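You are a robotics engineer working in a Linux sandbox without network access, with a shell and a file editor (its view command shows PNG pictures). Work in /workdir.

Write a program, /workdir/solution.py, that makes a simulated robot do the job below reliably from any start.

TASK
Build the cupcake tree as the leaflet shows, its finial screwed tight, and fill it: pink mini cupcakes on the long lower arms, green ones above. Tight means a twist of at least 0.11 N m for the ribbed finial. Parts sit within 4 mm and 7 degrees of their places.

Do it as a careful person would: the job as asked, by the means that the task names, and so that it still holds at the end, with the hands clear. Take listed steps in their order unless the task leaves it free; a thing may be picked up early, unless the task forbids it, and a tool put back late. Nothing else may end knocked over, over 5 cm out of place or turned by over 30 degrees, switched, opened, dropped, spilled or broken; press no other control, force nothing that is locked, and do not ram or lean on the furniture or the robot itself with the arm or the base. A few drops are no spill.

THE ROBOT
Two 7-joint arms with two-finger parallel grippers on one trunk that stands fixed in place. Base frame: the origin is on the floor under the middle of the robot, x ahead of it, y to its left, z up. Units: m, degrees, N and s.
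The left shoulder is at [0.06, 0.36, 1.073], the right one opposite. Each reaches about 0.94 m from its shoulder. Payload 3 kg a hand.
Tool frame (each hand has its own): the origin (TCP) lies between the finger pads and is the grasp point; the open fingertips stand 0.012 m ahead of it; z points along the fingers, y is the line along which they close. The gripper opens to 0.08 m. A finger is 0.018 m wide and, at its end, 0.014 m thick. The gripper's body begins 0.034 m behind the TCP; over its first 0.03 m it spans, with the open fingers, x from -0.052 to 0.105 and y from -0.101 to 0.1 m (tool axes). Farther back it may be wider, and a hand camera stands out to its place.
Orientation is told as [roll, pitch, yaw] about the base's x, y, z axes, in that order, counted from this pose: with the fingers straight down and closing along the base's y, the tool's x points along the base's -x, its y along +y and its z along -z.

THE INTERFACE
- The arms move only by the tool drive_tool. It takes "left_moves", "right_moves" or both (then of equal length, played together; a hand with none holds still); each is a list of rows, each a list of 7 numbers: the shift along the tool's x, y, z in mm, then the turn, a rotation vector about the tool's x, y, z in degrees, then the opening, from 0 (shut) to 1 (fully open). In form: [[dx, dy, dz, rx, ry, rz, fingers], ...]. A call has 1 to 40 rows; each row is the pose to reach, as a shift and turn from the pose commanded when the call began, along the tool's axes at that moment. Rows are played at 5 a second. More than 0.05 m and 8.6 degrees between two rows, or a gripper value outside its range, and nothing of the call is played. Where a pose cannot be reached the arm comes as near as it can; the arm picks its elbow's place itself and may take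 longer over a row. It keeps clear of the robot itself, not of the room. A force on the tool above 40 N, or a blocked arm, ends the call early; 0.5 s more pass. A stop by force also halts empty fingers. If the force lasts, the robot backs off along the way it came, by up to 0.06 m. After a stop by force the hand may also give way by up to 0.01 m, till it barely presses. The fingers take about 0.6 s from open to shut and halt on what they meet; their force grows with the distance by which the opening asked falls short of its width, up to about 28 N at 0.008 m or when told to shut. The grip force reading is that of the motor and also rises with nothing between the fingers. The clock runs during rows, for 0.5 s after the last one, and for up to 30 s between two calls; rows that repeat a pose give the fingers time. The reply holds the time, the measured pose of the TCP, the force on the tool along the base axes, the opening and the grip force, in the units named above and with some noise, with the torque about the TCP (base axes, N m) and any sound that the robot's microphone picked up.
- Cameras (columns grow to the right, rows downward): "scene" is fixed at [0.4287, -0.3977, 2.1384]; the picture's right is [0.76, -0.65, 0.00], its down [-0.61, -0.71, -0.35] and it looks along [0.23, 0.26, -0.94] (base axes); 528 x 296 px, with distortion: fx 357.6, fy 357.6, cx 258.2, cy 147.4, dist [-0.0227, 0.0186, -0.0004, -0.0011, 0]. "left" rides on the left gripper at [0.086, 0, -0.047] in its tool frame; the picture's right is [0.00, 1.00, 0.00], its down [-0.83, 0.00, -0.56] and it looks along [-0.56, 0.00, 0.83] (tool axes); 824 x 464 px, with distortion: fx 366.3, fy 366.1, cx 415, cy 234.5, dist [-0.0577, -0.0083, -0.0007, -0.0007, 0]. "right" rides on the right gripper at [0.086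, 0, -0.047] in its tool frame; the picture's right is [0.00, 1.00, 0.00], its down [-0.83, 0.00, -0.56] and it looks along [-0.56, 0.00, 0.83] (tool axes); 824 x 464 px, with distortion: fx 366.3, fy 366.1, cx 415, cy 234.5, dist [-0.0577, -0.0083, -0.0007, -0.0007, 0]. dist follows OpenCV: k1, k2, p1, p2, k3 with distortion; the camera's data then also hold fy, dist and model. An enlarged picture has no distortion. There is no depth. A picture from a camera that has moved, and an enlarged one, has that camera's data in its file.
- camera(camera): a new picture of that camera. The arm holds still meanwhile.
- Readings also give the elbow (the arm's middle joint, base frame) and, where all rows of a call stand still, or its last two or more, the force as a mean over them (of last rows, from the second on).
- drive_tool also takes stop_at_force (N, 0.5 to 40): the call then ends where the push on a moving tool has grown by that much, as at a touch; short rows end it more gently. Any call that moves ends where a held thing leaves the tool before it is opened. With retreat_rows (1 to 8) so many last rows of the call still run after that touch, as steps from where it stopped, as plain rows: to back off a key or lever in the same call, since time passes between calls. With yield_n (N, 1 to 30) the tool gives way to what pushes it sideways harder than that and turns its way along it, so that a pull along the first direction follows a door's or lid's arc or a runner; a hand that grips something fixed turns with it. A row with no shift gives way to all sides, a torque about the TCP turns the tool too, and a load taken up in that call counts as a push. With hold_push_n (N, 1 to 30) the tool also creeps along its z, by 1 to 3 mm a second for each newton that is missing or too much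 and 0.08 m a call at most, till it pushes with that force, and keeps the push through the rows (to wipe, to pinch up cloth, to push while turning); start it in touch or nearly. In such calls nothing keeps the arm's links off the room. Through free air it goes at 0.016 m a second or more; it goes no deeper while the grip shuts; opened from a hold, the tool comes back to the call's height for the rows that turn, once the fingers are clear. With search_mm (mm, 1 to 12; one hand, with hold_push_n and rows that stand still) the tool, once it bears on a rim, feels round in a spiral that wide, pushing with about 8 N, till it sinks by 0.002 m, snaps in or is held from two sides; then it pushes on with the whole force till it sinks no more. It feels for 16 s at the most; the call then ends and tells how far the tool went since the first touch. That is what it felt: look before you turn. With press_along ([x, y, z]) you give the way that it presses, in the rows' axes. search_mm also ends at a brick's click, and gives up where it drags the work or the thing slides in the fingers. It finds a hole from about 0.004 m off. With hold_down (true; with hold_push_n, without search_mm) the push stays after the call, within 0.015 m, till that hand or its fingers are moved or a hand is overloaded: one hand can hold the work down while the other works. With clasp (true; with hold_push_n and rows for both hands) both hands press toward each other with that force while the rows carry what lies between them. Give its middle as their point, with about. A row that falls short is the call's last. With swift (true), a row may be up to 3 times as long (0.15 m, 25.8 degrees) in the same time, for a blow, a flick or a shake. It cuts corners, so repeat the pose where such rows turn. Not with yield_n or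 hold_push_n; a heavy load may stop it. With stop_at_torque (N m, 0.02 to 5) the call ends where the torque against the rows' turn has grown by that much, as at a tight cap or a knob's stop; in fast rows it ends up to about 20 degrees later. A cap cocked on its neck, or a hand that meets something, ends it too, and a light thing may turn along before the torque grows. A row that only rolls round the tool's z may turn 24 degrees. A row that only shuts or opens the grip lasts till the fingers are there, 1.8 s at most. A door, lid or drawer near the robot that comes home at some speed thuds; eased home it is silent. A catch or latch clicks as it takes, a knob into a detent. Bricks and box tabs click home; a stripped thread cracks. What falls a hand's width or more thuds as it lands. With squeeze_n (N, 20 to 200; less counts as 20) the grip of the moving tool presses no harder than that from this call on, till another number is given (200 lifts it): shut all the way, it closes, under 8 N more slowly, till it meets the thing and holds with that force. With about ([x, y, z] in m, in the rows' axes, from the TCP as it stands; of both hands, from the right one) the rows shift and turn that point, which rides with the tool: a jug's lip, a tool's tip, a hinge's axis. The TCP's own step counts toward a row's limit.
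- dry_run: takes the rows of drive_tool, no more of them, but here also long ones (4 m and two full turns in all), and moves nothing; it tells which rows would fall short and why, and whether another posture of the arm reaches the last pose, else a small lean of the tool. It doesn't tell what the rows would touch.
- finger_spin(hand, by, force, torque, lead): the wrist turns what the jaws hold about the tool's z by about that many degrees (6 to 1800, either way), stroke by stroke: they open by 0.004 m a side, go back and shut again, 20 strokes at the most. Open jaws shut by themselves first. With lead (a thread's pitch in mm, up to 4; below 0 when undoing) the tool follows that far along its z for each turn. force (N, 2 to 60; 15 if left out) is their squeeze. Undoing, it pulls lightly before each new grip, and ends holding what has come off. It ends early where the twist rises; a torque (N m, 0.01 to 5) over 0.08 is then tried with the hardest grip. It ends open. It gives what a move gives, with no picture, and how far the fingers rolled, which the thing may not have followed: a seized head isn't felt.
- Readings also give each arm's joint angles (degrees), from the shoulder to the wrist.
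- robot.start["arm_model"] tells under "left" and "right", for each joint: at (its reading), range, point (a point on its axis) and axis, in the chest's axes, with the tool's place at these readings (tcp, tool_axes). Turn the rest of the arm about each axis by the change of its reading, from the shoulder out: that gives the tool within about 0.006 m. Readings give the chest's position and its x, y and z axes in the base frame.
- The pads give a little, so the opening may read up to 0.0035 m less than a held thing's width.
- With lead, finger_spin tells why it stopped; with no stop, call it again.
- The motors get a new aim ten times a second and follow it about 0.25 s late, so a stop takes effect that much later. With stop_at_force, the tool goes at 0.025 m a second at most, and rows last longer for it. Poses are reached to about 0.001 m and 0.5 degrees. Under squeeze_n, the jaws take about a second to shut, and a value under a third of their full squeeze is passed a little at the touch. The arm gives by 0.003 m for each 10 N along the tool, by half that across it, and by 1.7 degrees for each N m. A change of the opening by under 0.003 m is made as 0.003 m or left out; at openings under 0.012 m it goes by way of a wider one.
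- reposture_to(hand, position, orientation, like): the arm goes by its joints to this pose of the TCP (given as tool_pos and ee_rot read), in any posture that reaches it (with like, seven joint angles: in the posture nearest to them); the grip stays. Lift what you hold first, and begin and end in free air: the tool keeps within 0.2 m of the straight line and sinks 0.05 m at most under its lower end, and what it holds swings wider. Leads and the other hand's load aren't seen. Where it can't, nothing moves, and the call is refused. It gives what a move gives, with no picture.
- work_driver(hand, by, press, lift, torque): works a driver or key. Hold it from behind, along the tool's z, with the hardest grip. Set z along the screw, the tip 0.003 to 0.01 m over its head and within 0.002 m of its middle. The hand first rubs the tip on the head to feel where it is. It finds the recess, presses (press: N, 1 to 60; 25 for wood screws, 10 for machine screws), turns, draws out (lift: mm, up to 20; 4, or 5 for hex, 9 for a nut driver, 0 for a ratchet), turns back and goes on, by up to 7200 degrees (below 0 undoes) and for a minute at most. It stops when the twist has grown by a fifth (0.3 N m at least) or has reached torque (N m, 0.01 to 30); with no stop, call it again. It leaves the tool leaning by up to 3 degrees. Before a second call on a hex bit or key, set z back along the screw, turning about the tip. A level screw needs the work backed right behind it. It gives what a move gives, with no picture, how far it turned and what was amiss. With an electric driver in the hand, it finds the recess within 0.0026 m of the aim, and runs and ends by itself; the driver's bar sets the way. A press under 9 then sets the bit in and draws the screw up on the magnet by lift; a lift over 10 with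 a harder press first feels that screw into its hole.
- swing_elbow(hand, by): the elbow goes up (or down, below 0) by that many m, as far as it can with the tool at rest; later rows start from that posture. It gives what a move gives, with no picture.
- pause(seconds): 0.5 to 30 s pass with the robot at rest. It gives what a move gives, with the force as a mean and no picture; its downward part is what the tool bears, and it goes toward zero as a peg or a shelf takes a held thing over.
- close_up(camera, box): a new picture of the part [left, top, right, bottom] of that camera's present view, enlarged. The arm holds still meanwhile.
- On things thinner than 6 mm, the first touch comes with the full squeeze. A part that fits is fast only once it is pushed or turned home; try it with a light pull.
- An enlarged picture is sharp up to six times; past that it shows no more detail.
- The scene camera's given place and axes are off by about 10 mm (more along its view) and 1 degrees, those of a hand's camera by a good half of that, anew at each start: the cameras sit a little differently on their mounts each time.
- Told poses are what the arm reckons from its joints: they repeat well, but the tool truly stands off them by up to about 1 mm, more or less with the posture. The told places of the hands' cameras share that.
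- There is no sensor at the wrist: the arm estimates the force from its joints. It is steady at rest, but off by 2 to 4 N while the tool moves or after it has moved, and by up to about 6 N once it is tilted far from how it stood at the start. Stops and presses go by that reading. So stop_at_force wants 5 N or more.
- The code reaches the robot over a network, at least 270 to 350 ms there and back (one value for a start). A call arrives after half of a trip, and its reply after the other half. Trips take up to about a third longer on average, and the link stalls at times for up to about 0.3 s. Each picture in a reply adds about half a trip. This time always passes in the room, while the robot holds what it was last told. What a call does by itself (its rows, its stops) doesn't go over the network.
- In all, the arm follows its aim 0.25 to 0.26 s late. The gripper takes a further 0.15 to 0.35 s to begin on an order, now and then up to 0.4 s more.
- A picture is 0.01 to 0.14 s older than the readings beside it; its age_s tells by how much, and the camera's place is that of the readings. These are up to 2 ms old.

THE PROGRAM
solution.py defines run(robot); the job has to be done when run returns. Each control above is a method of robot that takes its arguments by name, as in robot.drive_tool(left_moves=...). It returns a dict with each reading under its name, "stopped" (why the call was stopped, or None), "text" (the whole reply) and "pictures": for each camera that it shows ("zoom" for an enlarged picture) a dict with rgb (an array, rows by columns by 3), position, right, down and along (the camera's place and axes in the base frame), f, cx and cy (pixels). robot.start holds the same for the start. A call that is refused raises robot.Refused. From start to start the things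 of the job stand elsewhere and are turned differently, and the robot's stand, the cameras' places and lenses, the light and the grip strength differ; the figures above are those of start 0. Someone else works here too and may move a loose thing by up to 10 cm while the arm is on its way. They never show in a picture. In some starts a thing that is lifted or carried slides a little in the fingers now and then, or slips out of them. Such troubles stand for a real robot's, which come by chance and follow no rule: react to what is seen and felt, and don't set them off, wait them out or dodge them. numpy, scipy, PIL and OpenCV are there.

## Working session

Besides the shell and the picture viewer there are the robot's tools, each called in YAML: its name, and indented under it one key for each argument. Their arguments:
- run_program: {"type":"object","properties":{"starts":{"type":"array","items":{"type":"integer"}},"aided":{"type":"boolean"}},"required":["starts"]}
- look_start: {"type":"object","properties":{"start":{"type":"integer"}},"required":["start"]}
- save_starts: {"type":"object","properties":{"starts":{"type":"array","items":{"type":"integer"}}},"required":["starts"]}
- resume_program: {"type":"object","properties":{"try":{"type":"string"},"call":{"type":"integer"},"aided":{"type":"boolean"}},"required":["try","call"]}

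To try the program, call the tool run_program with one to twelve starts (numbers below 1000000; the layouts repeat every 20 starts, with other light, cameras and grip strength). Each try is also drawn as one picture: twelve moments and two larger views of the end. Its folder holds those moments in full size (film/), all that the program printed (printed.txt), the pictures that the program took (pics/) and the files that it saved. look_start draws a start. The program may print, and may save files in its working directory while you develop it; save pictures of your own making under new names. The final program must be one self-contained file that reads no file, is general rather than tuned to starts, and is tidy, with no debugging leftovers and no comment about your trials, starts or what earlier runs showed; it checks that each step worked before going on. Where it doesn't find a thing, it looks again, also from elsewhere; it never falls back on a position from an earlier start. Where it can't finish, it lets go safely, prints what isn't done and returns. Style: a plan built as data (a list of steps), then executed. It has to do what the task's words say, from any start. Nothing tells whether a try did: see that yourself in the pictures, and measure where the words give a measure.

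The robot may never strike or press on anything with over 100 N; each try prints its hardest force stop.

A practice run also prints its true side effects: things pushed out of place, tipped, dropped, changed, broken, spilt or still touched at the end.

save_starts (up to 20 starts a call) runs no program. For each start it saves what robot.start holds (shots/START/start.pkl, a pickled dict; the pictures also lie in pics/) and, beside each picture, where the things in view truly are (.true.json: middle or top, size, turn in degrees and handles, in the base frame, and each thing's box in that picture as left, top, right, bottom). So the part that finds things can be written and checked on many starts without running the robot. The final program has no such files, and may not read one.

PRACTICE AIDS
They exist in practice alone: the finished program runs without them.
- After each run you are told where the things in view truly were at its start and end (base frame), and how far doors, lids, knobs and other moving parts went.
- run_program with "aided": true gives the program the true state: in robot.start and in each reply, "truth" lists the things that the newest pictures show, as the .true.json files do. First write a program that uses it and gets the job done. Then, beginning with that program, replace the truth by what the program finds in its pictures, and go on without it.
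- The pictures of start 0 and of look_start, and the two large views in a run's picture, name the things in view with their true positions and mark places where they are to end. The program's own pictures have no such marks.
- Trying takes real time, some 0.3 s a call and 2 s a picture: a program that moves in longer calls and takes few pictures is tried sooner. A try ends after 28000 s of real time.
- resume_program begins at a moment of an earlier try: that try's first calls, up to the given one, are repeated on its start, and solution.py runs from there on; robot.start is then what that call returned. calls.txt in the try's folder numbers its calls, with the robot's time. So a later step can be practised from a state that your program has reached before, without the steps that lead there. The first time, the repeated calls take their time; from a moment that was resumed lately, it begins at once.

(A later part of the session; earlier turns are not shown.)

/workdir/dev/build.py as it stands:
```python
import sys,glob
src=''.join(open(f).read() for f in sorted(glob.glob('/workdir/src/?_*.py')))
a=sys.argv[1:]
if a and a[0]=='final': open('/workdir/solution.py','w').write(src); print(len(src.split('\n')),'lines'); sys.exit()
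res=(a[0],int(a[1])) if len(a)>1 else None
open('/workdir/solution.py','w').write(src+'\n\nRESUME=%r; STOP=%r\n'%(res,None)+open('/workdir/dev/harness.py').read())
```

```bash
cd /workdir; cat src/c_hand.py src/d_room.py
```

```text
# ---------------------------------------------------------------- the hands

TOOL = np.diag([-1.0, 1, -1, 1])
CAMERA = frame(-0.0857, 0, 0.0476, pitch=-34.21) @ np.diag([1.0, 1, -1, 1])[:, [1, 0, 2, 3]]
FULL_OPENING, JAW_STEP, ROWS_PER_CALL = 0.08, 0.0028, 21
WRIST_HEIGHT, WRIST_OFFSET, WRIST_WIDTH, WRIST_RADIUS, STRETCH = 0.207, 0.088, 0.075, 0.055, 0.719
ROLL_MIDDLE, ROLL_RANGE = -45, 156


class Hand:
    def __init__(self, robot, side):
        self.robot, self.side, self.readings = robot, side, robot.start
        self.sign = 1 if side == "left" else -1
        self.shoulder = np.array(robot.start["chest position"]) + (0.06, 0.36 * self.sign, 0)
        self.home = frame(*self.shoulder + (0.36, 0.09 * self.sign, 0))
        self.optics = robot.start["pictures"][side]
        self.aim = told_pose(self.optics) @ inv(CAMERA)
        self.bias = self.aim[:3, 3] - self.reading("tool_pos")
        self.opening = min(FULL_OPENING, self.width)
        self.fix = np.eye(4)  # from the camera's told pose to its true one
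        self.white = white_of(self.optics)
        self.load = None      # the part between the jaws
        self.grip = None      # the hand's pose in that part's frame

    def reading(self, name):
        return np.array(self.readings[f"{self.side}_{name}"])

    @property
    def width(self):
        return float(self.reading("gripper_width"))

    @property
    def pose(self):
        pose = frame(*self.reading("tool_pos") + self.bias)
        pose[:3, :3] = Rotation.from_euler("xyz", self.reading("ee_rot"), degrees=True).as_matrix()
        return pose

    def bearing(self, poses):
        return np.arctan2(poses[..., 1, 3] - self.shoulder[1], poses[..., 0, 3] - self.shoulder[0]) / DEGREE

    def roll(self, poses):
        """The last joint's angle from the middle of its range."""
        return wrapped(self.sign * (heading(poses) - self.bearing(poses)) - ROLL_MIDDLE)

    def wrist(self, poses):
        """The wrist's middle, and the direction along its axle to the side where the forearm joins it."""
        axis = poses[..., :3, 2]
        top = poses[..., :3, 3] + WRIST_HEIGHT * axis
        outward = (top - self.shoulder) * (1, 1, 0)
        outward = unit(outward - axis * (outward * axis).sum(-1, keepdims=True))
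        return top - WRIST_OFFSET * outward, self.sign * np.cross(outward, axis)

    def stretch_left(self, poses):
        return STRETCH - norm(self.wrist(poses)[0] - self.shoulder, axis=-1)

    def wrist_gap(self, poses, cloud):
        middle, along = self.wrist(poses)
        return cKDTree(cloud).query([middle, middle + WRIST_WIDTH * along])[0].min(0) - WRIST_RADIUS

    def reach(self, poses):
        """How far the arm is from its limits; a degree of the wrist counts as a millimetre."""
        return np.minimum(self.stretch_left(poses), (ROLL_RANGE - abs(self.roll(poses))) * MM)

    def drawn_in(self, pose):
        """The pose, moved toward the shoulder if it is out of reach."""
        inward = unit((self.shoulder - pose[:3, 3]) * (1, 1, 0))
        return frame(*inward * max(0.0, 1.1 * (0.008 - self.stretch_left(pose)))) @ pose

    def glide(self, start, end, stride):
        """The poses of a straight move that turns the way that the wrist can."""
        turn = self.sign * (self.roll(end) - self.roll(start)) + self.bearing(end) - self.bearing(start)
        shift = end[:3, 3] - start[:3, 3]
        lean, last_lean = (step_of(inv(upright(pose)) @ pose) for pose in (start, end))
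        count = int(max(norm(shift) / stride, np.hypot(turn, norm(last_lean - lean) / DEGREE) / 7.8)) + 1
        return [frame(*start[:3, 3] + share * shift, heading(start) + share * turn)
                @ motion(lean + share * (last_lean - lean)) for share in np.arange(1, count + 1) / count]

    def drive(self, poses, **options):
        """Plays the poses as rows, and tells why the arm stopped early if it did."""
        for first in range(0, len(poses), ROWS_PER_CALL):
            batch = poses[first:first + ROWS_PER_CALL]
            rows = [[*step_of(TOOL @ inv(self.aim) @ pose @ TOOL) / spread(1, 1, 1, 1, 1, 1),
                     self.opening / FULL_OPENING] for pose in batch]
            self.readings = self.robot.drive_tool(**{self.side + "_moves": np.array(rows).tolist()}, **options)
            if self.readings["stopped"]:
                self.aim = self.pose
                return self.readings["stopped"]
            self.aim = batch[-1]
        return None

    def follow(self, poses):
        stopped = self.drive(poses)
        if stopped or gap(self.pose, poses[-1]) > 0.012:
            self.aim = self.pose
            raise Trouble(f"the {self.side} hand did not get where it should: {stopped or 'out of reach'}")

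    def go(self, pose, stride=0.02):
        self.follow(self.glide(self.aim, pose, stride))

    def settle(self, pose):
        """Goes to a pose close by, and takes out the error with which the arm follows."""
        for _ in range(3):
            self.aim = self.pose
            self.go(pose)
            if norm(self.pose[:2, 3] - pose[:2, 3]) < 0.5 * MM:
                break

    def feel(self, pose, force):
        """Moves slowly toward the pose, and tells whether it met something."""
        stopped = self.drive(self.glide(self.aim, pose, 0.02), stop_at_force=force)
        if stopped and "left the tool" in stopped:
            raise Trouble(f"the {self.side} hand lost what it held")
        return bool(stopped)

    def set_jaws(self, width, rows=3):
        self.opening = width
        self.drive([self.aim] * rows)

    def pinch(self, width):
        """Closes lightly on a soft part.

        Jaws that halt short of the opening asked go on to squeeze hard. So they close to just clear of the
        part, and are then asked for a little less than their shortest step, which takes them past their aim.
        """
        self.set_jaws(width + JAW_STEP, rows=1)
        for share in (0.83, 0.92):
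            if self.width > width + JAW_STEP / 2:
                self.set_jaws(self.width - share * JAW_STEP, rows=1)
        self.opening = self.width + 0.5 * MM

    def tighten(self):
        """Screws for some turns, and tells whether the twist rose to the finial's torque."""
        self.readings = self.robot.finger_spin(hand=self.side, by=1800, force=20, torque=FINIAL_TORQUE,
                                               lead=THREAD_PITCH_MM)
        self.aim, self.opening = self.pose, self.width
        return "rose to the torque" in self.readings["text"]

    def view(self):
        return View(self.robot.camera(camera=self.side)["pictures"][self.side], self.fix, self.white)

    def close_up(self, point, radius):
        lens = Lens(self.optics, self.pose @ CAMERA @ self.fix)
        share = max(1 / 6, 2 * radius * lens.scale(point) / lens.size[1])
        if share > 0.8:
            return self.view()
        half = share * lens.size / 2
        middle = np.clip(lens.project(point), half, lens.size - half)
        box = np.round(np.r_[middle - half, middle + half]).astype(int).tolist()
        return View(self.robot.close_up(camera=self.side, box=box)["pictures"]["zoom"], self.fix, self.white)


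# ---------------------------------------------------------------- room to move

# The hand as boxes in mm, from (x, |y|, z) to (x, |y|, z); the fingers' y counts from their pads.
BODY = np.array([[(-28, -103, 34), (28, 103, 150)], [(28, -20, 45), (54, 20, 90)],
                 [(-118, -20, 44), (-28, 20, 90)]]) * MM
NECK_RADIUS, NECK_START = 0.046, 0.09
FINGERS = np.array([[(-9, 0, -12), (9, 14, 12)], [(-11, 6, 15), (11, 27, 34)]]) * MM
BODY_CORNERS = np.vstack([block(*box.T) for box in BODY])
FINGER_ALLOWANCE = 0.008  # the fingers may pass this much closer than the body
HOLDER_HEIGHT = 0.035     # of the racks and blocks on the mat
TIGHT, AMPLE = 0.004, 0.014
# Where the foot may go: the grid's spacing, how far, by which turns, and how reluctantly
SITE_SEARCHES = [(0.011, 0.046, range(-24, 25, 4), 0), (0.018, 0.15, range(-30, 30, 6), 2.5)]


def clearance(poses, opening, cloud, floor):
    """For each pose of a hand, its gap to the cloud of points and to the holders on the mat."""
    gaps = carried(poses, BODY_CORNERS)[..., 2].min(-1) - floor - HOLDER_HEIGHT
    low, high = poses[:, :3, 3].min(0), poses[:, :3, 3].max(0)
    cloud = cloud[((cloud > low - (0.16, 0.16, 0.035)) & (cloud < high + (0.16, 0.16, 1))).all(1)]
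    if len(cloud):
        local = ((cloud - poses[:, None, :3, 3]) @ poses[:, :3, :3]).astype(np.float32).T
        local[1] = abs(local[1])
        beside, below = np.hypot(local[0], local[1]) - NECK_RADIUS, NECK_START - local[2]
        gaps = np.minimum(gaps, np.where(below > 0, np.hypot(np.maximum(beside, 0), below), beside).min(0))
        for boxes, allowance in ((BODY, 0), (FINGERS + (0, opening / 2, 0), FINGER_ALLOWANCE)):
            for first, last in boxes.astype(np.float32)[..., None, None]:
                beyond = np.maximum(first - local, local - last)
                distance = np.sqrt((np.maximum(beyond, 0) ** 2).sum(0)) + np.minimum(beyond.max(0), 0)
                gaps = np.minimum(gaps, distance.min(0) + allowance)
    return gaps


class Move(NamedTuple):
    margin: float
    hand: Hand
    part: Part
    seat: int
    turn: np.ndarray  # to the like-shaped pose of the part that goes onto the seat
    grip: np.ndarray  # the hand's pose in that frame


class Room:
    """The mat's height and the parts, as far as they are known."""

    def __init__(self, floor=None, parts=()):
        self.floor, self.parts = floor, list(parts)

    def cloud(self, without=None):
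        return np.vstack([np.zeros((0, 3))] + [carried(part.pose, part.kind.hull)
                                               for part in self.parts if part is not without])

    def loose(self, kind):
        return [part for part in self.parts if part.kind is kind and not part.seat]

    def placed(self, name):
        return sorted((part for part in self.parts if part.seat and part.seat[0] == name), key=lambda part: part.seat)

    def seats(self, step):
        """The step's seats, each as its base and its pose."""
        return [(base, base.pose @ seat) for base in self.placed(step.base) for seat in step.seats]

    def empty_seats(self, step):
        taken = [part.seat[1] for part in self.placed(step.name)]
        return [number for number in range(len(self.seats(step))) if number not in taken]

    def after(self, step):
        """The room as it will be after that step."""
        moved = self.loose(step.kind)[:len(self.seats(step))]
        return Room(self.floor, [part for part in self.parts if part not in moved]
                    + [Part(step.kind, pose, (step.name, number)) for number, (_, pose) in enumerate(self.seats(step))])

    def after_move(self, step, move):
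        return Room(self.floor, [part for part in self.parts if part is not move.part]
                    + [Part(step.kind, self.seats(step)[move.seat][1], (step.name, move.seat))])

    def margin(self, hand, poses):
        cloud = self.cloud(hand.load)
        return np.min([hand.reach(poses), hand.wrist_gap(poses, cloud),
                       clearance(poses, hand.opening, cloud, self.floor)], axis=0)

    def route(self, hand, end):
        """The rows of the best way there: straight, or else up, across and down."""
        cloud, start = self.cloud(hand.load), hand.aim
        nearby = cKDTree(cloud) if hand.load else None
        options = [[start, end]] + [
            [start, *(hand.drawn_in(raised(pose, height - pose[2, 3])) for pose in (start, end)), end]
            for height in max(start[2, 3], end[2, 3]) + np.arange(0, 0.22, 0.03)]
        rated = []
        for corners in options:
            poses = np.array([start] + [pose for leg in zip(corners, corners[1:]) for pose in hand.glide(*leg, 0.015)])
            gaps = np.min([hand.reach(poses) + AMPLE, hand.wrist_gap(poses, cloud),
                           clearance(poses, hand.opening, cloud, self.floor or 0)], axis=0)
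            if hand.load:
                points = carried(poses @ inv(hand.grip), hand.load.kind.hull)
                gaps = np.minimum(gaps, nearby.query(points, distance_upper_bound=0.03)[0].min(1) - 0.003)
            rated.append((len(poses) + ((np.maximum(0.02 - gaps, 0) / 0.003) ** 2).sum(), gaps, corners))
        _, gaps, corners = min(rated, key=lambda rating: rating[0])
        if gaps.min() < min(0.001, gaps[0] - 0.002):
            raise Trouble(f"there is no free way for the {hand.side} hand")
        stride = 0.035 if hand.load else 0.045
        return [pose for leg in zip(corners, corners[1:]) for pose in (*hand.glide(*leg, stride), leg[1])]

    def viewpoints(self, hand, part, yaw):
        """Poses on several sides from which the hand sees the part well, the best first."""
        cloud, rated = self.cloud(part) - part.mark, []
        stands = [(pitch, ahead, height) for pitch in (0, -12, -24)
                  for ahead, height in ((0, 0.06), (0.01, 0.09), (0.03, 0.12), (0.05, 0.16), (0.08, 0.22))]
        for turn in (0, 25, -25, 50, -50, 90, -90, 135, -135, 180):
            poses = np.array([frame(*part.mark, yaw + turn, pitch) @ frame(-ahead, 0, height)
                              for pitch, ahead, height in stands])
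            sights = unit((poses @ CAMERA)[:, :3, 3] - part.mark)
            along = sights @ cloud.T
            hidden = ((along > 0.015) & ((cloud ** 2).sum(1) - along ** 2 < 0.025 ** 2)).sum(1)
            costs = np.array(stands) @ (-0.004, 0, 1) + 0.001 * abs(turn) + 0.002 * hidden
            costs[self.margin(hand, poses) < 0.01] = np.inf
            rated.append((costs.min(), poses[costs.argmin()]))
        return [pose for cost, pose in sorted(rated, key=lambda rating: rating[0]) if cost < np.inf]


class Ways:
    """The ways in which the hands can bring these parts to the empty seats of a step."""

    def __init__(self, room, hands, step, parts, known_gaps=None):
        kind, cloud = step.kind, room.cloud()
        self.hands, self.parts, self.kind = hands, parts, kind
        self.seats = {number: room.seats(step)[number][1] for number in room.empty_seats(step)}
        self.leans = np.arcsin(kind.grips[:, 2, 0]) / DEGREE
        self.picks, self.places, self.gaps = {}, {}, known_gaps or {}
        for part in parts:
            stages = raised(part.pose @ kind.grips, np.linspace(0, kind.hover, 3))
            gaps = [clearance(poses, kind.opening, cloud, room.floor) for poses in stages]
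            for hand in hands:
                self.picks[part, hand] = np.min([*gaps, *hand.reach(stages), hand.wrist_gap(stages[0], cloud)], axis=0)
        for number, seat in self.seats.items():
            top = max(step.depth + APPROACH, step.stop + kind.hover)
            stages = raised(seat @ kind.grips, np.linspace(step.stop, top, 3))
            if number not in self.gaps:
                filled = np.r_[cloud, carried(raised(seat, step.stop), kind.hull)]
                self.gaps[number] = [clearance(poses, kind.opening, filled, room.floor) for poses in stages]
            for hand in hands:
                margins = np.min([*self.gaps[number], *hand.reach(stages)], axis=0)
                self.places[number, hand] = np.minimum(margins, AMPLE) - 0.0001 * abs(self.leans)

    def best(self, part, number):
        grips = self.kind.grips
        turns = heading(grips)[:, None] - heading(grips)
        unlike = abs(wrapped(turns, self.kind.symmetry)) + abs(self.leans[:, None] - self.leans) > 0.1
        moves = []
        for hand in self.hands:
            before, after = (hand.roll(pose @ grips) for pose in (part.pose, self.seats[number]))
            margins = np.minimum(self.picks[part, hand][:, None], self.places[number, hand])
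            margins -= unlike + 5e-6 * (abs(before[:, None] - after) + 2 * abs(after))
            pick, place = np.unravel_index(margins.argmax(), margins.shape)
            moves.append(Move(margins.max(), hand, part, number, frame(yaw=turns[pick, place]), grips[place]))
        return max(moves, key=lambda move: move.margin)

    def share_out(self):
        """A move from the kit for each seat, the tightest first."""
        loose = [part for part in self.parts if not part.seat]
        table = {(part, number): self.best(part, number) for part in loose for number in self.seats}
        plans = [sorted((table[pair] for pair in zip(order, self.seats)), key=lambda move: move.margin)
                 for order in permutations(loose, len(self.seats))]
        return max(plans, key=lambda plan: [round(move.margin, 4) for move in plan])


def next_move(room, hands, step):
    """The move to make next. It must not block those that follow.

    A cupcake that no hand can take straight to its seat is handed on by way of another seat.
    """
    def tightest(move):
        then = room.after_move(step, move)
        return min(later.margin for later in [move] + Ways(then, hands, step, then.loose(step.kind)).share_out())

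    relays = room.placed(step.name) if step.kind.soft else []
    ways = Ways(room, hands, step, room.loose(step.kind) + relays)
    plan = ways.share_out()
    if not step.kind.soft:
        return max(plan, key=tightest)
    easy = [move for move in plan if move.margin > TIGHT]
    return easy[0] if easy else max(plan[:1] + [ways.best(part, plan[0].seat) for part in relays],
                                    key=lambda move: move.margin)


def choose_site(room, hands, foot):
    """Rehearses the plan with the foot shifted and turned a little, for the most room in all its steps.

    Gives the like-shaped pose of the foot from which the tree counts, and that pose at the best site.
    """
    known_gaps = {}

    def crowding(site, total, bound):
        rooms = [Room(room.floor, [part for part in room.parts if part is not foot] + [Part(FOOT, site, ("foot", 0))])]
        for step in PLAN[1:-1]:
            rooms.append(rooms[-1].after(step))
        for step, then in reversed(list(zip(PLAN[1:], rooms))):
            parts = [] if step.kind.soft else then.loose(step.kind)
            ways = Ways(then, hands, step, parts, known_gaps.get(step.name))
            known_gaps[step.name] = ways.gaps
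            margins = ([move.margin for move in ways.share_out()] if parts else
                       [max(ways.places[number, hand].max() for hand in hands) for number in ways.seats])
            total += np.exp(-np.array(margins) / 0.003).sum()
            if total > bound:
                break
        return total

    neighbours = cKDTree(room.cloud(foot)[:, :2])
    best = np.inf, None, None
    for spacing, radius, turns, penalty in SITE_SEARCHES:
        for shift in sorted(block(*[np.arange(-8, 9) * spacing] * 2, [0]), key=norm):
            cost = penalty + norm(shift)
            if norm(shift) > radius or (shift.any() and neighbours.query((foot.mark + shift)[:2])[0] < 0.09):
                continue
            for count, turn in product((0, 60), turns):
                if cost < best[0]:
                    start = foot.pose @ frame(yaw=count)
                    site = frame(*shift) @ start @ frame(yaw=turn)
                    best = min(best, (crowding(site, cost, best[0]), start, site), key=lambda option: option[0])
    return best[1:]
```

```bash
cd /workdir; cat src/e_job.py; python3 dev/build.py
```

```text
# ---------------------------------------------------------------- the job

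LOOKOUTS = [(0.66, 0.22, 1.05), (0.7, 0.34, 1.05), (0.72, 0.15, 1.06), (0.56, 0.3, 1.08)]  # x, |y|, z
LOOKOUT_PITCH = 12
TABLE_HEIGHT, TABLE_SPAN = 0.78, 0.15  # where the mat is looked for
# The hand's yaw and pitch, and where it has the target: ahead, aside and below
CALIBRATION_VIEWS = [(0, 0, 0.04, 0, 0.16), (0, 18, 0, 0, 0.09), (55, 0, 0.02, 0.04, 0.1), (0, -12, 0.03, -0.04, 0.09),
                     (-60, -8, -0.02, 0, 0.07), (-115, 8, 0.02, 0, 0.08), (-170, 0, -0.03, 0, 0.12)]
PART_SPAN, TREE_SPAN = spread(7, 7, 1, 1, 1, 8), spread(7, 7, 2, 1, 1, 3)
GRIP_SPANS = [spread(5, 0.5, 5, 0.5, 6, 0.5), spread(10, 1, 14, 2, 25, 3)]
SQUEEZED = 0.96  # how wide a soft part is between the jaws
# Where a part is tried next if it does not go in: mm, mm and degrees from its seat
TRIES = [(0, 0, 0), (0, 0, 0), (1.4, 0, 3), (-1.4, 0, -3), (0, 1.4, -3), (0, -1.4, 3)]
SEAT_TOLERANCE = 0.0025
HOLDER_DEPTH = 0.03
SETBACKS_ALLOWED = 6


class Job:
    def __init__(self, robot):
        self.hands = [Hand(robot, side) for side in ("left", "right")]
        self.room = Room()
        self.calibrated = False

    # -- moving

    def travel(self, hand, pose):
        if gap(hand.aim, pose) > MM:
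            hand.follow(self.room.route(hand, pose))

    def make_way(self, hand):
        for other in self.hands:
            if other is not hand:
                self.travel(other, other.home)

    # -- looking

    def survey(self, floor_span=MM):
        """Finds the loose parts anew, from one place after another until the whole kit is accounted for."""
        found = [part for part in self.room.parts if part.seat]
        for x, y, z in LOOKOUTS:
            views = []
            for hand in sorted(self.hands, key=lambda hand: hand.sign * hand.aim[1, 3]):
                hand.opening = FULL_OPENING
                self.travel(hand, frame(x, y * hand.sign, z, pitch=LOOKOUT_PITCH))
                views.append(hand.view())
            if self.room.floor is None:
                hubs = [fit for view in views for fit in view.search(HUB, 2, TABLE_HEIGHT, TABLE_SPAN) if fit.edges > 0.7]
                if not hubs:
                    continue
                self.room.floor = np.median([fit.pose[2, 3] for fit in hubs])
            found += take_stock(views, self.room.floor, floor_span, found)
            if len(found) == sum(KIT.values()):
                break
        self.room.parts = found

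    def calibrate(self, hand, target):
        """Finds how the hand's camera sits, from views of one part. Gives the mat's height as it saw it."""
        self.make_way(hand)
        sightings, misfit = [], np.inf
        for yaw, pitch, ahead, aside, height in CALIBRATION_VIEWS:
            pose = frame(*target.mark, yaw * hand.sign, pitch) @ frame(-ahead, -aside, height)
            if self.room.margin(hand, pose[None])[0] < 0.01:
                continue
            self.travel(hand, pose)
            slack = 14 if len(sightings) < 3 else 7
            view = hand.close_up(target.mark, target.kind.size + slack * MM)
            fit = view.locate(target.kind, target.pose, spread(slack, slack, slack, 1.5, 1.5, 6))
            if fit.good:
                sightings.append((view.told, inv(view.pose) @ fit.pose))
                hand.fix, target.pose, misfit = adjust_camera(sightings, target)
        if len(sightings) < 5 or misfit > 0.5 * MM:
            hand.fix = np.eye(4)
            raise Trouble(f"the {hand.side} camera's views of a {target.kind.name} do not agree")
        return target.mark[2] - target.kind.mark[2] - target.kind.rest

    def measure(self, hand, part, yaw=None, span=PART_SPAN):
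        """Refines a part's pose: from where the hand is, or else from the side that the yaw gives."""
        viewpoints = self.room.viewpoints(hand, part, heading(hand.aim) if yaw is None else yaw)
        for pose in ([hand.aim] if yaw is None else []) + viewpoints[:2]:
            self.travel(hand, pose)
            for _ in range(2):
                fit = hand.close_up(part.mark, part.kind.size + span[0] / 2).locate(part.kind, part.pose, span)
                if not fit.good:
                    break
                before, part.pose = part.mark, fit.pose
                if norm(part.mark - before) < 0.7 * span[0]:
                    return
        raise Missing(part)

    def check(self, hand, part):
        """Makes sure, from where the hand is, that a part has not been moved."""
        fit = hand.view().locate(part.kind, part.pose, TREE_SPAN)
        if not fit.good or norm(carried(fit.pose, part.kind.mark) - part.mark) > 0.006:
            raise Missing(part)

    def measure_grip(self, hand):
        """Finds how the load sits between the jaws."""
        kind = hand.load.kind
        edges = kind.edges.copy()
        edges[:, :2] *= SQUEEZED if kind.soft else 1
        for span in GRIP_SPANS:
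            view = hand.close_up(carried(hand.pose @ inv(hand.grip), kind.mark), kind.size + span[2])
            pose = view.told @ inv(CAMERA)
            fit = view.locate(kind, pose @ inv(hand.grip), span, pivot=pose, edges=edges)
            if fit.good:
                hand.grip = inv(fit.pose) @ pose
                return
        raise Trouble(f"the {kind.name} does not sit in the {hand.side} hand as it should")

    def still_holds(self, hand):
        kind = hand.load.kind
        if not kind.soft:
            return hand.width > kind.width / 2
        return hand.view().colour_scores(kind, hand.pose @ inv(hand.grip))[0] > 0.4

    # -- handling

    def pick(self, hand, part, grip, lift):
        kind = part.kind
        hand.opening = kind.opening
        for _ in range(3):
            self.travel(hand, raised(part.pose @ grip, kind.hover))
            self.measure(hand, part)
            if gap(hand.aim, raised(part.pose @ grip, kind.hover)) < 0.008:
                break
        else:
            raise Trouble(f"the {kind.name} cannot be seen well enough to grip it")
        hand.settle(raised(part.pose @ grip, kind.hover - 0.015))
        if hand.feel(part.pose @ grip, force=8):
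            raise Trouble(f"the {hand.side} hand met something over the {kind.name}")
        if kind.soft:
            hand.pinch(kind.width)
        else:
            hand.set_jaws(0.0)
        if abs(hand.width - kind.width) > 0.003:
            raise Trouble(f"the {hand.side} hand did not get hold of the {kind.name}")
        hand.load, hand.grip, part.seat = part, inv(part.pose) @ hand.pose, None
        hand.go(raised(hand.aim, lift), stride=0.012)
        if not self.still_holds(hand):
            raise Trouble(f"the {kind.name} did not come along with the {hand.side} hand")

    def release(self, hand):
        kind, hand.load = hand.load.kind, None
        hand.set_jaws(kind.opening)
        hand.go(raised(hand.aim, kind.hover))

    def lower(self, hand, seat, depth, stop):
        """Feels the load down along the seat's axis, and tells whether it got there."""
        def height():
            return (inv(seat) @ hand.pose @ inv(hand.grip))[2, 3]

        soft = hand.load.kind.soft
        goal = stop if stop or soft else -2 * SEAT_TOLERANCE
        for force in (6, 9, 12):
            before = height()
            touched = hand.feel(hand.aim @ inv(hand.grip) @ frame(z=goal - before) @ hand.grip, force)
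            if height() < stop + SEAT_TOLERANCE:
                return touched or goal == stop
            if soft or height() > min(before - MM, depth - 0.002):
                break
        return False

    def insert(self, hand, seat, depth, stop=0.0):
        """Brings the load into a seat. Where it catches, it is lifted and tried a little aside."""
        self.travel(hand, seat @ frame(z=depth + APPROACH) @ hand.grip)
        for x, y, yaw in TRIES:
            self.measure_grip(hand)
            aim = seat @ frame(x * MM, y * MM, 0, yaw)
            hand.settle(aim @ frame(z=depth + 0.004) @ hand.grip)
            if self.lower(hand, aim, depth, stop):
                return
            hand.go(aim @ frame(z=depth + APPROACH) @ hand.grip)
        raise Trouble(f"the {hand.load.kind.name} does not go in")

    # -- steps

    def prepare(self):
        self.room = Room()
        self.survey(floor_span=0.01)
        floors = []
        for hand in self.hands:
            targets = self.room.loose(HUB) + self.room.loose(LONG_ARM)
            if not targets:
                raise Trouble("the kit is not to be seen")
            x, y, z = LOOKOUTS[0]
            floors.append(self.calibrate(hand, min(targets, key=lambda part: norm(part.mark - (x, y * hand.sign, z)))))
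        self.room.floor, self.calibrated = np.mean(floors), True

    def place_foot(self, step):
        foot, = self.room.loose(FOOT)
        hand = min(self.hands, key=lambda hand: norm(hand.shoulder - foot.mark))
        self.make_way(hand)
        self.measure(hand, foot, hand.bearing(foot.pose), spread(7, 7, 1, 0.3, 0.3, 30))
        foot.pose, site = choose_site(self.room, self.hands, foot)
        hand.opening = FOOT.opening
        margins = np.min([self.room.margin(hand, raised(pose @ FOOT.grips, height))
                          for pose in (foot.pose, site) for height in (0, FOOT.hover)], axis=0)
        grip = FOOT.grips[np.argmax(np.minimum(margins, 0.03) - 2e-5 * abs(heading(site @ FOOT.grips) - hand.bearing(site)))]
        self.pick(hand, foot, grip, lift=0.015)
        hand.go(raised(site @ hand.grip, 0.015), stride=0.012)
        hand.go(site @ hand.grip, stride=0.005)
        foot.pose, foot.seat = site, (step.name, 0)
        self.release(hand)
        self.measure(hand, foot)

    def place_next(self, step):
        kind = step.kind
        margin, hand, part, number, turn, grip = next_move(self.room, self.hands, step)
        if margin < -0.003:
            raise Trouble(f"no hand has room to place a {kind.name}")
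        part.pose = part.pose @ turn
        self.make_way(hand)
        base, seat = self.room.seats(step)[number]
        hand.opening = kind.opening
        self.measure(hand, base, heading(seat @ grip), TREE_SPAN)
        _, seat = self.room.seats(step)[number]
        self.pick(hand, part, grip, kind.hover)
        if base.kind is FOOT:
            self.travel(hand, seat @ frame(z=step.depth + APPROACH) @ hand.grip)
            self.check(hand, base)
        self.insert(hand, seat, step.depth, step.stop)
        if step.screw and not any(hand.tighten() for _ in range(5)):
            raise Trouble(f"the {kind.name} does not get tight")
        part.pose, part.seat = seat, (step.name, number)
        self.release(hand)
        self.measure(hand, part)

    def to_do(self, step):
        return len(self.room.empty_seats(step)) if step.base else 1 - len(self.room.placed(step.name))

    def work(self):
        self.empty_hands()
        if not self.calibrated:
            self.prepare()
        self.survey()
        for step in PLAN:
            while self.to_do(step):
                if len(self.room.loose(step.kind)) < self.to_do(step):
                    self.survey()
                if len(self.room.loose(step.kind)) < self.to_do(step):
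                    raise Trouble(f"a {step.kind.name} is not to be found")
                (self.place_next if step.base else self.place_foot)(step)

    def empty_hands(self):
        """Puts back what a hand still holds."""
        for hand in self.hands:
            if hand.load:
                if self.still_holds(hand):
                    self.insert(hand, hand.load.pose, HOLDER_DEPTH)
                self.release(hand)
            elif hand.opening == 0:
                hand.set_jaws(min(FULL_OPENING, hand.width + 0.012))

    def finish(self):
        for hand in self.hands:
            self.travel(hand, hand.home)


def run(robot):
    job = Job(robot)
    for _ in range(SETBACKS_ALLOWED):
        try:
            job.work()
            break
        except (Trouble, robot.Refused) as trouble:
            print("Setback:", trouble)
            if isinstance(trouble, Missing) and trouble.part.kind is FOOT:
                trouble.part.seat = None
    job.finish()
```

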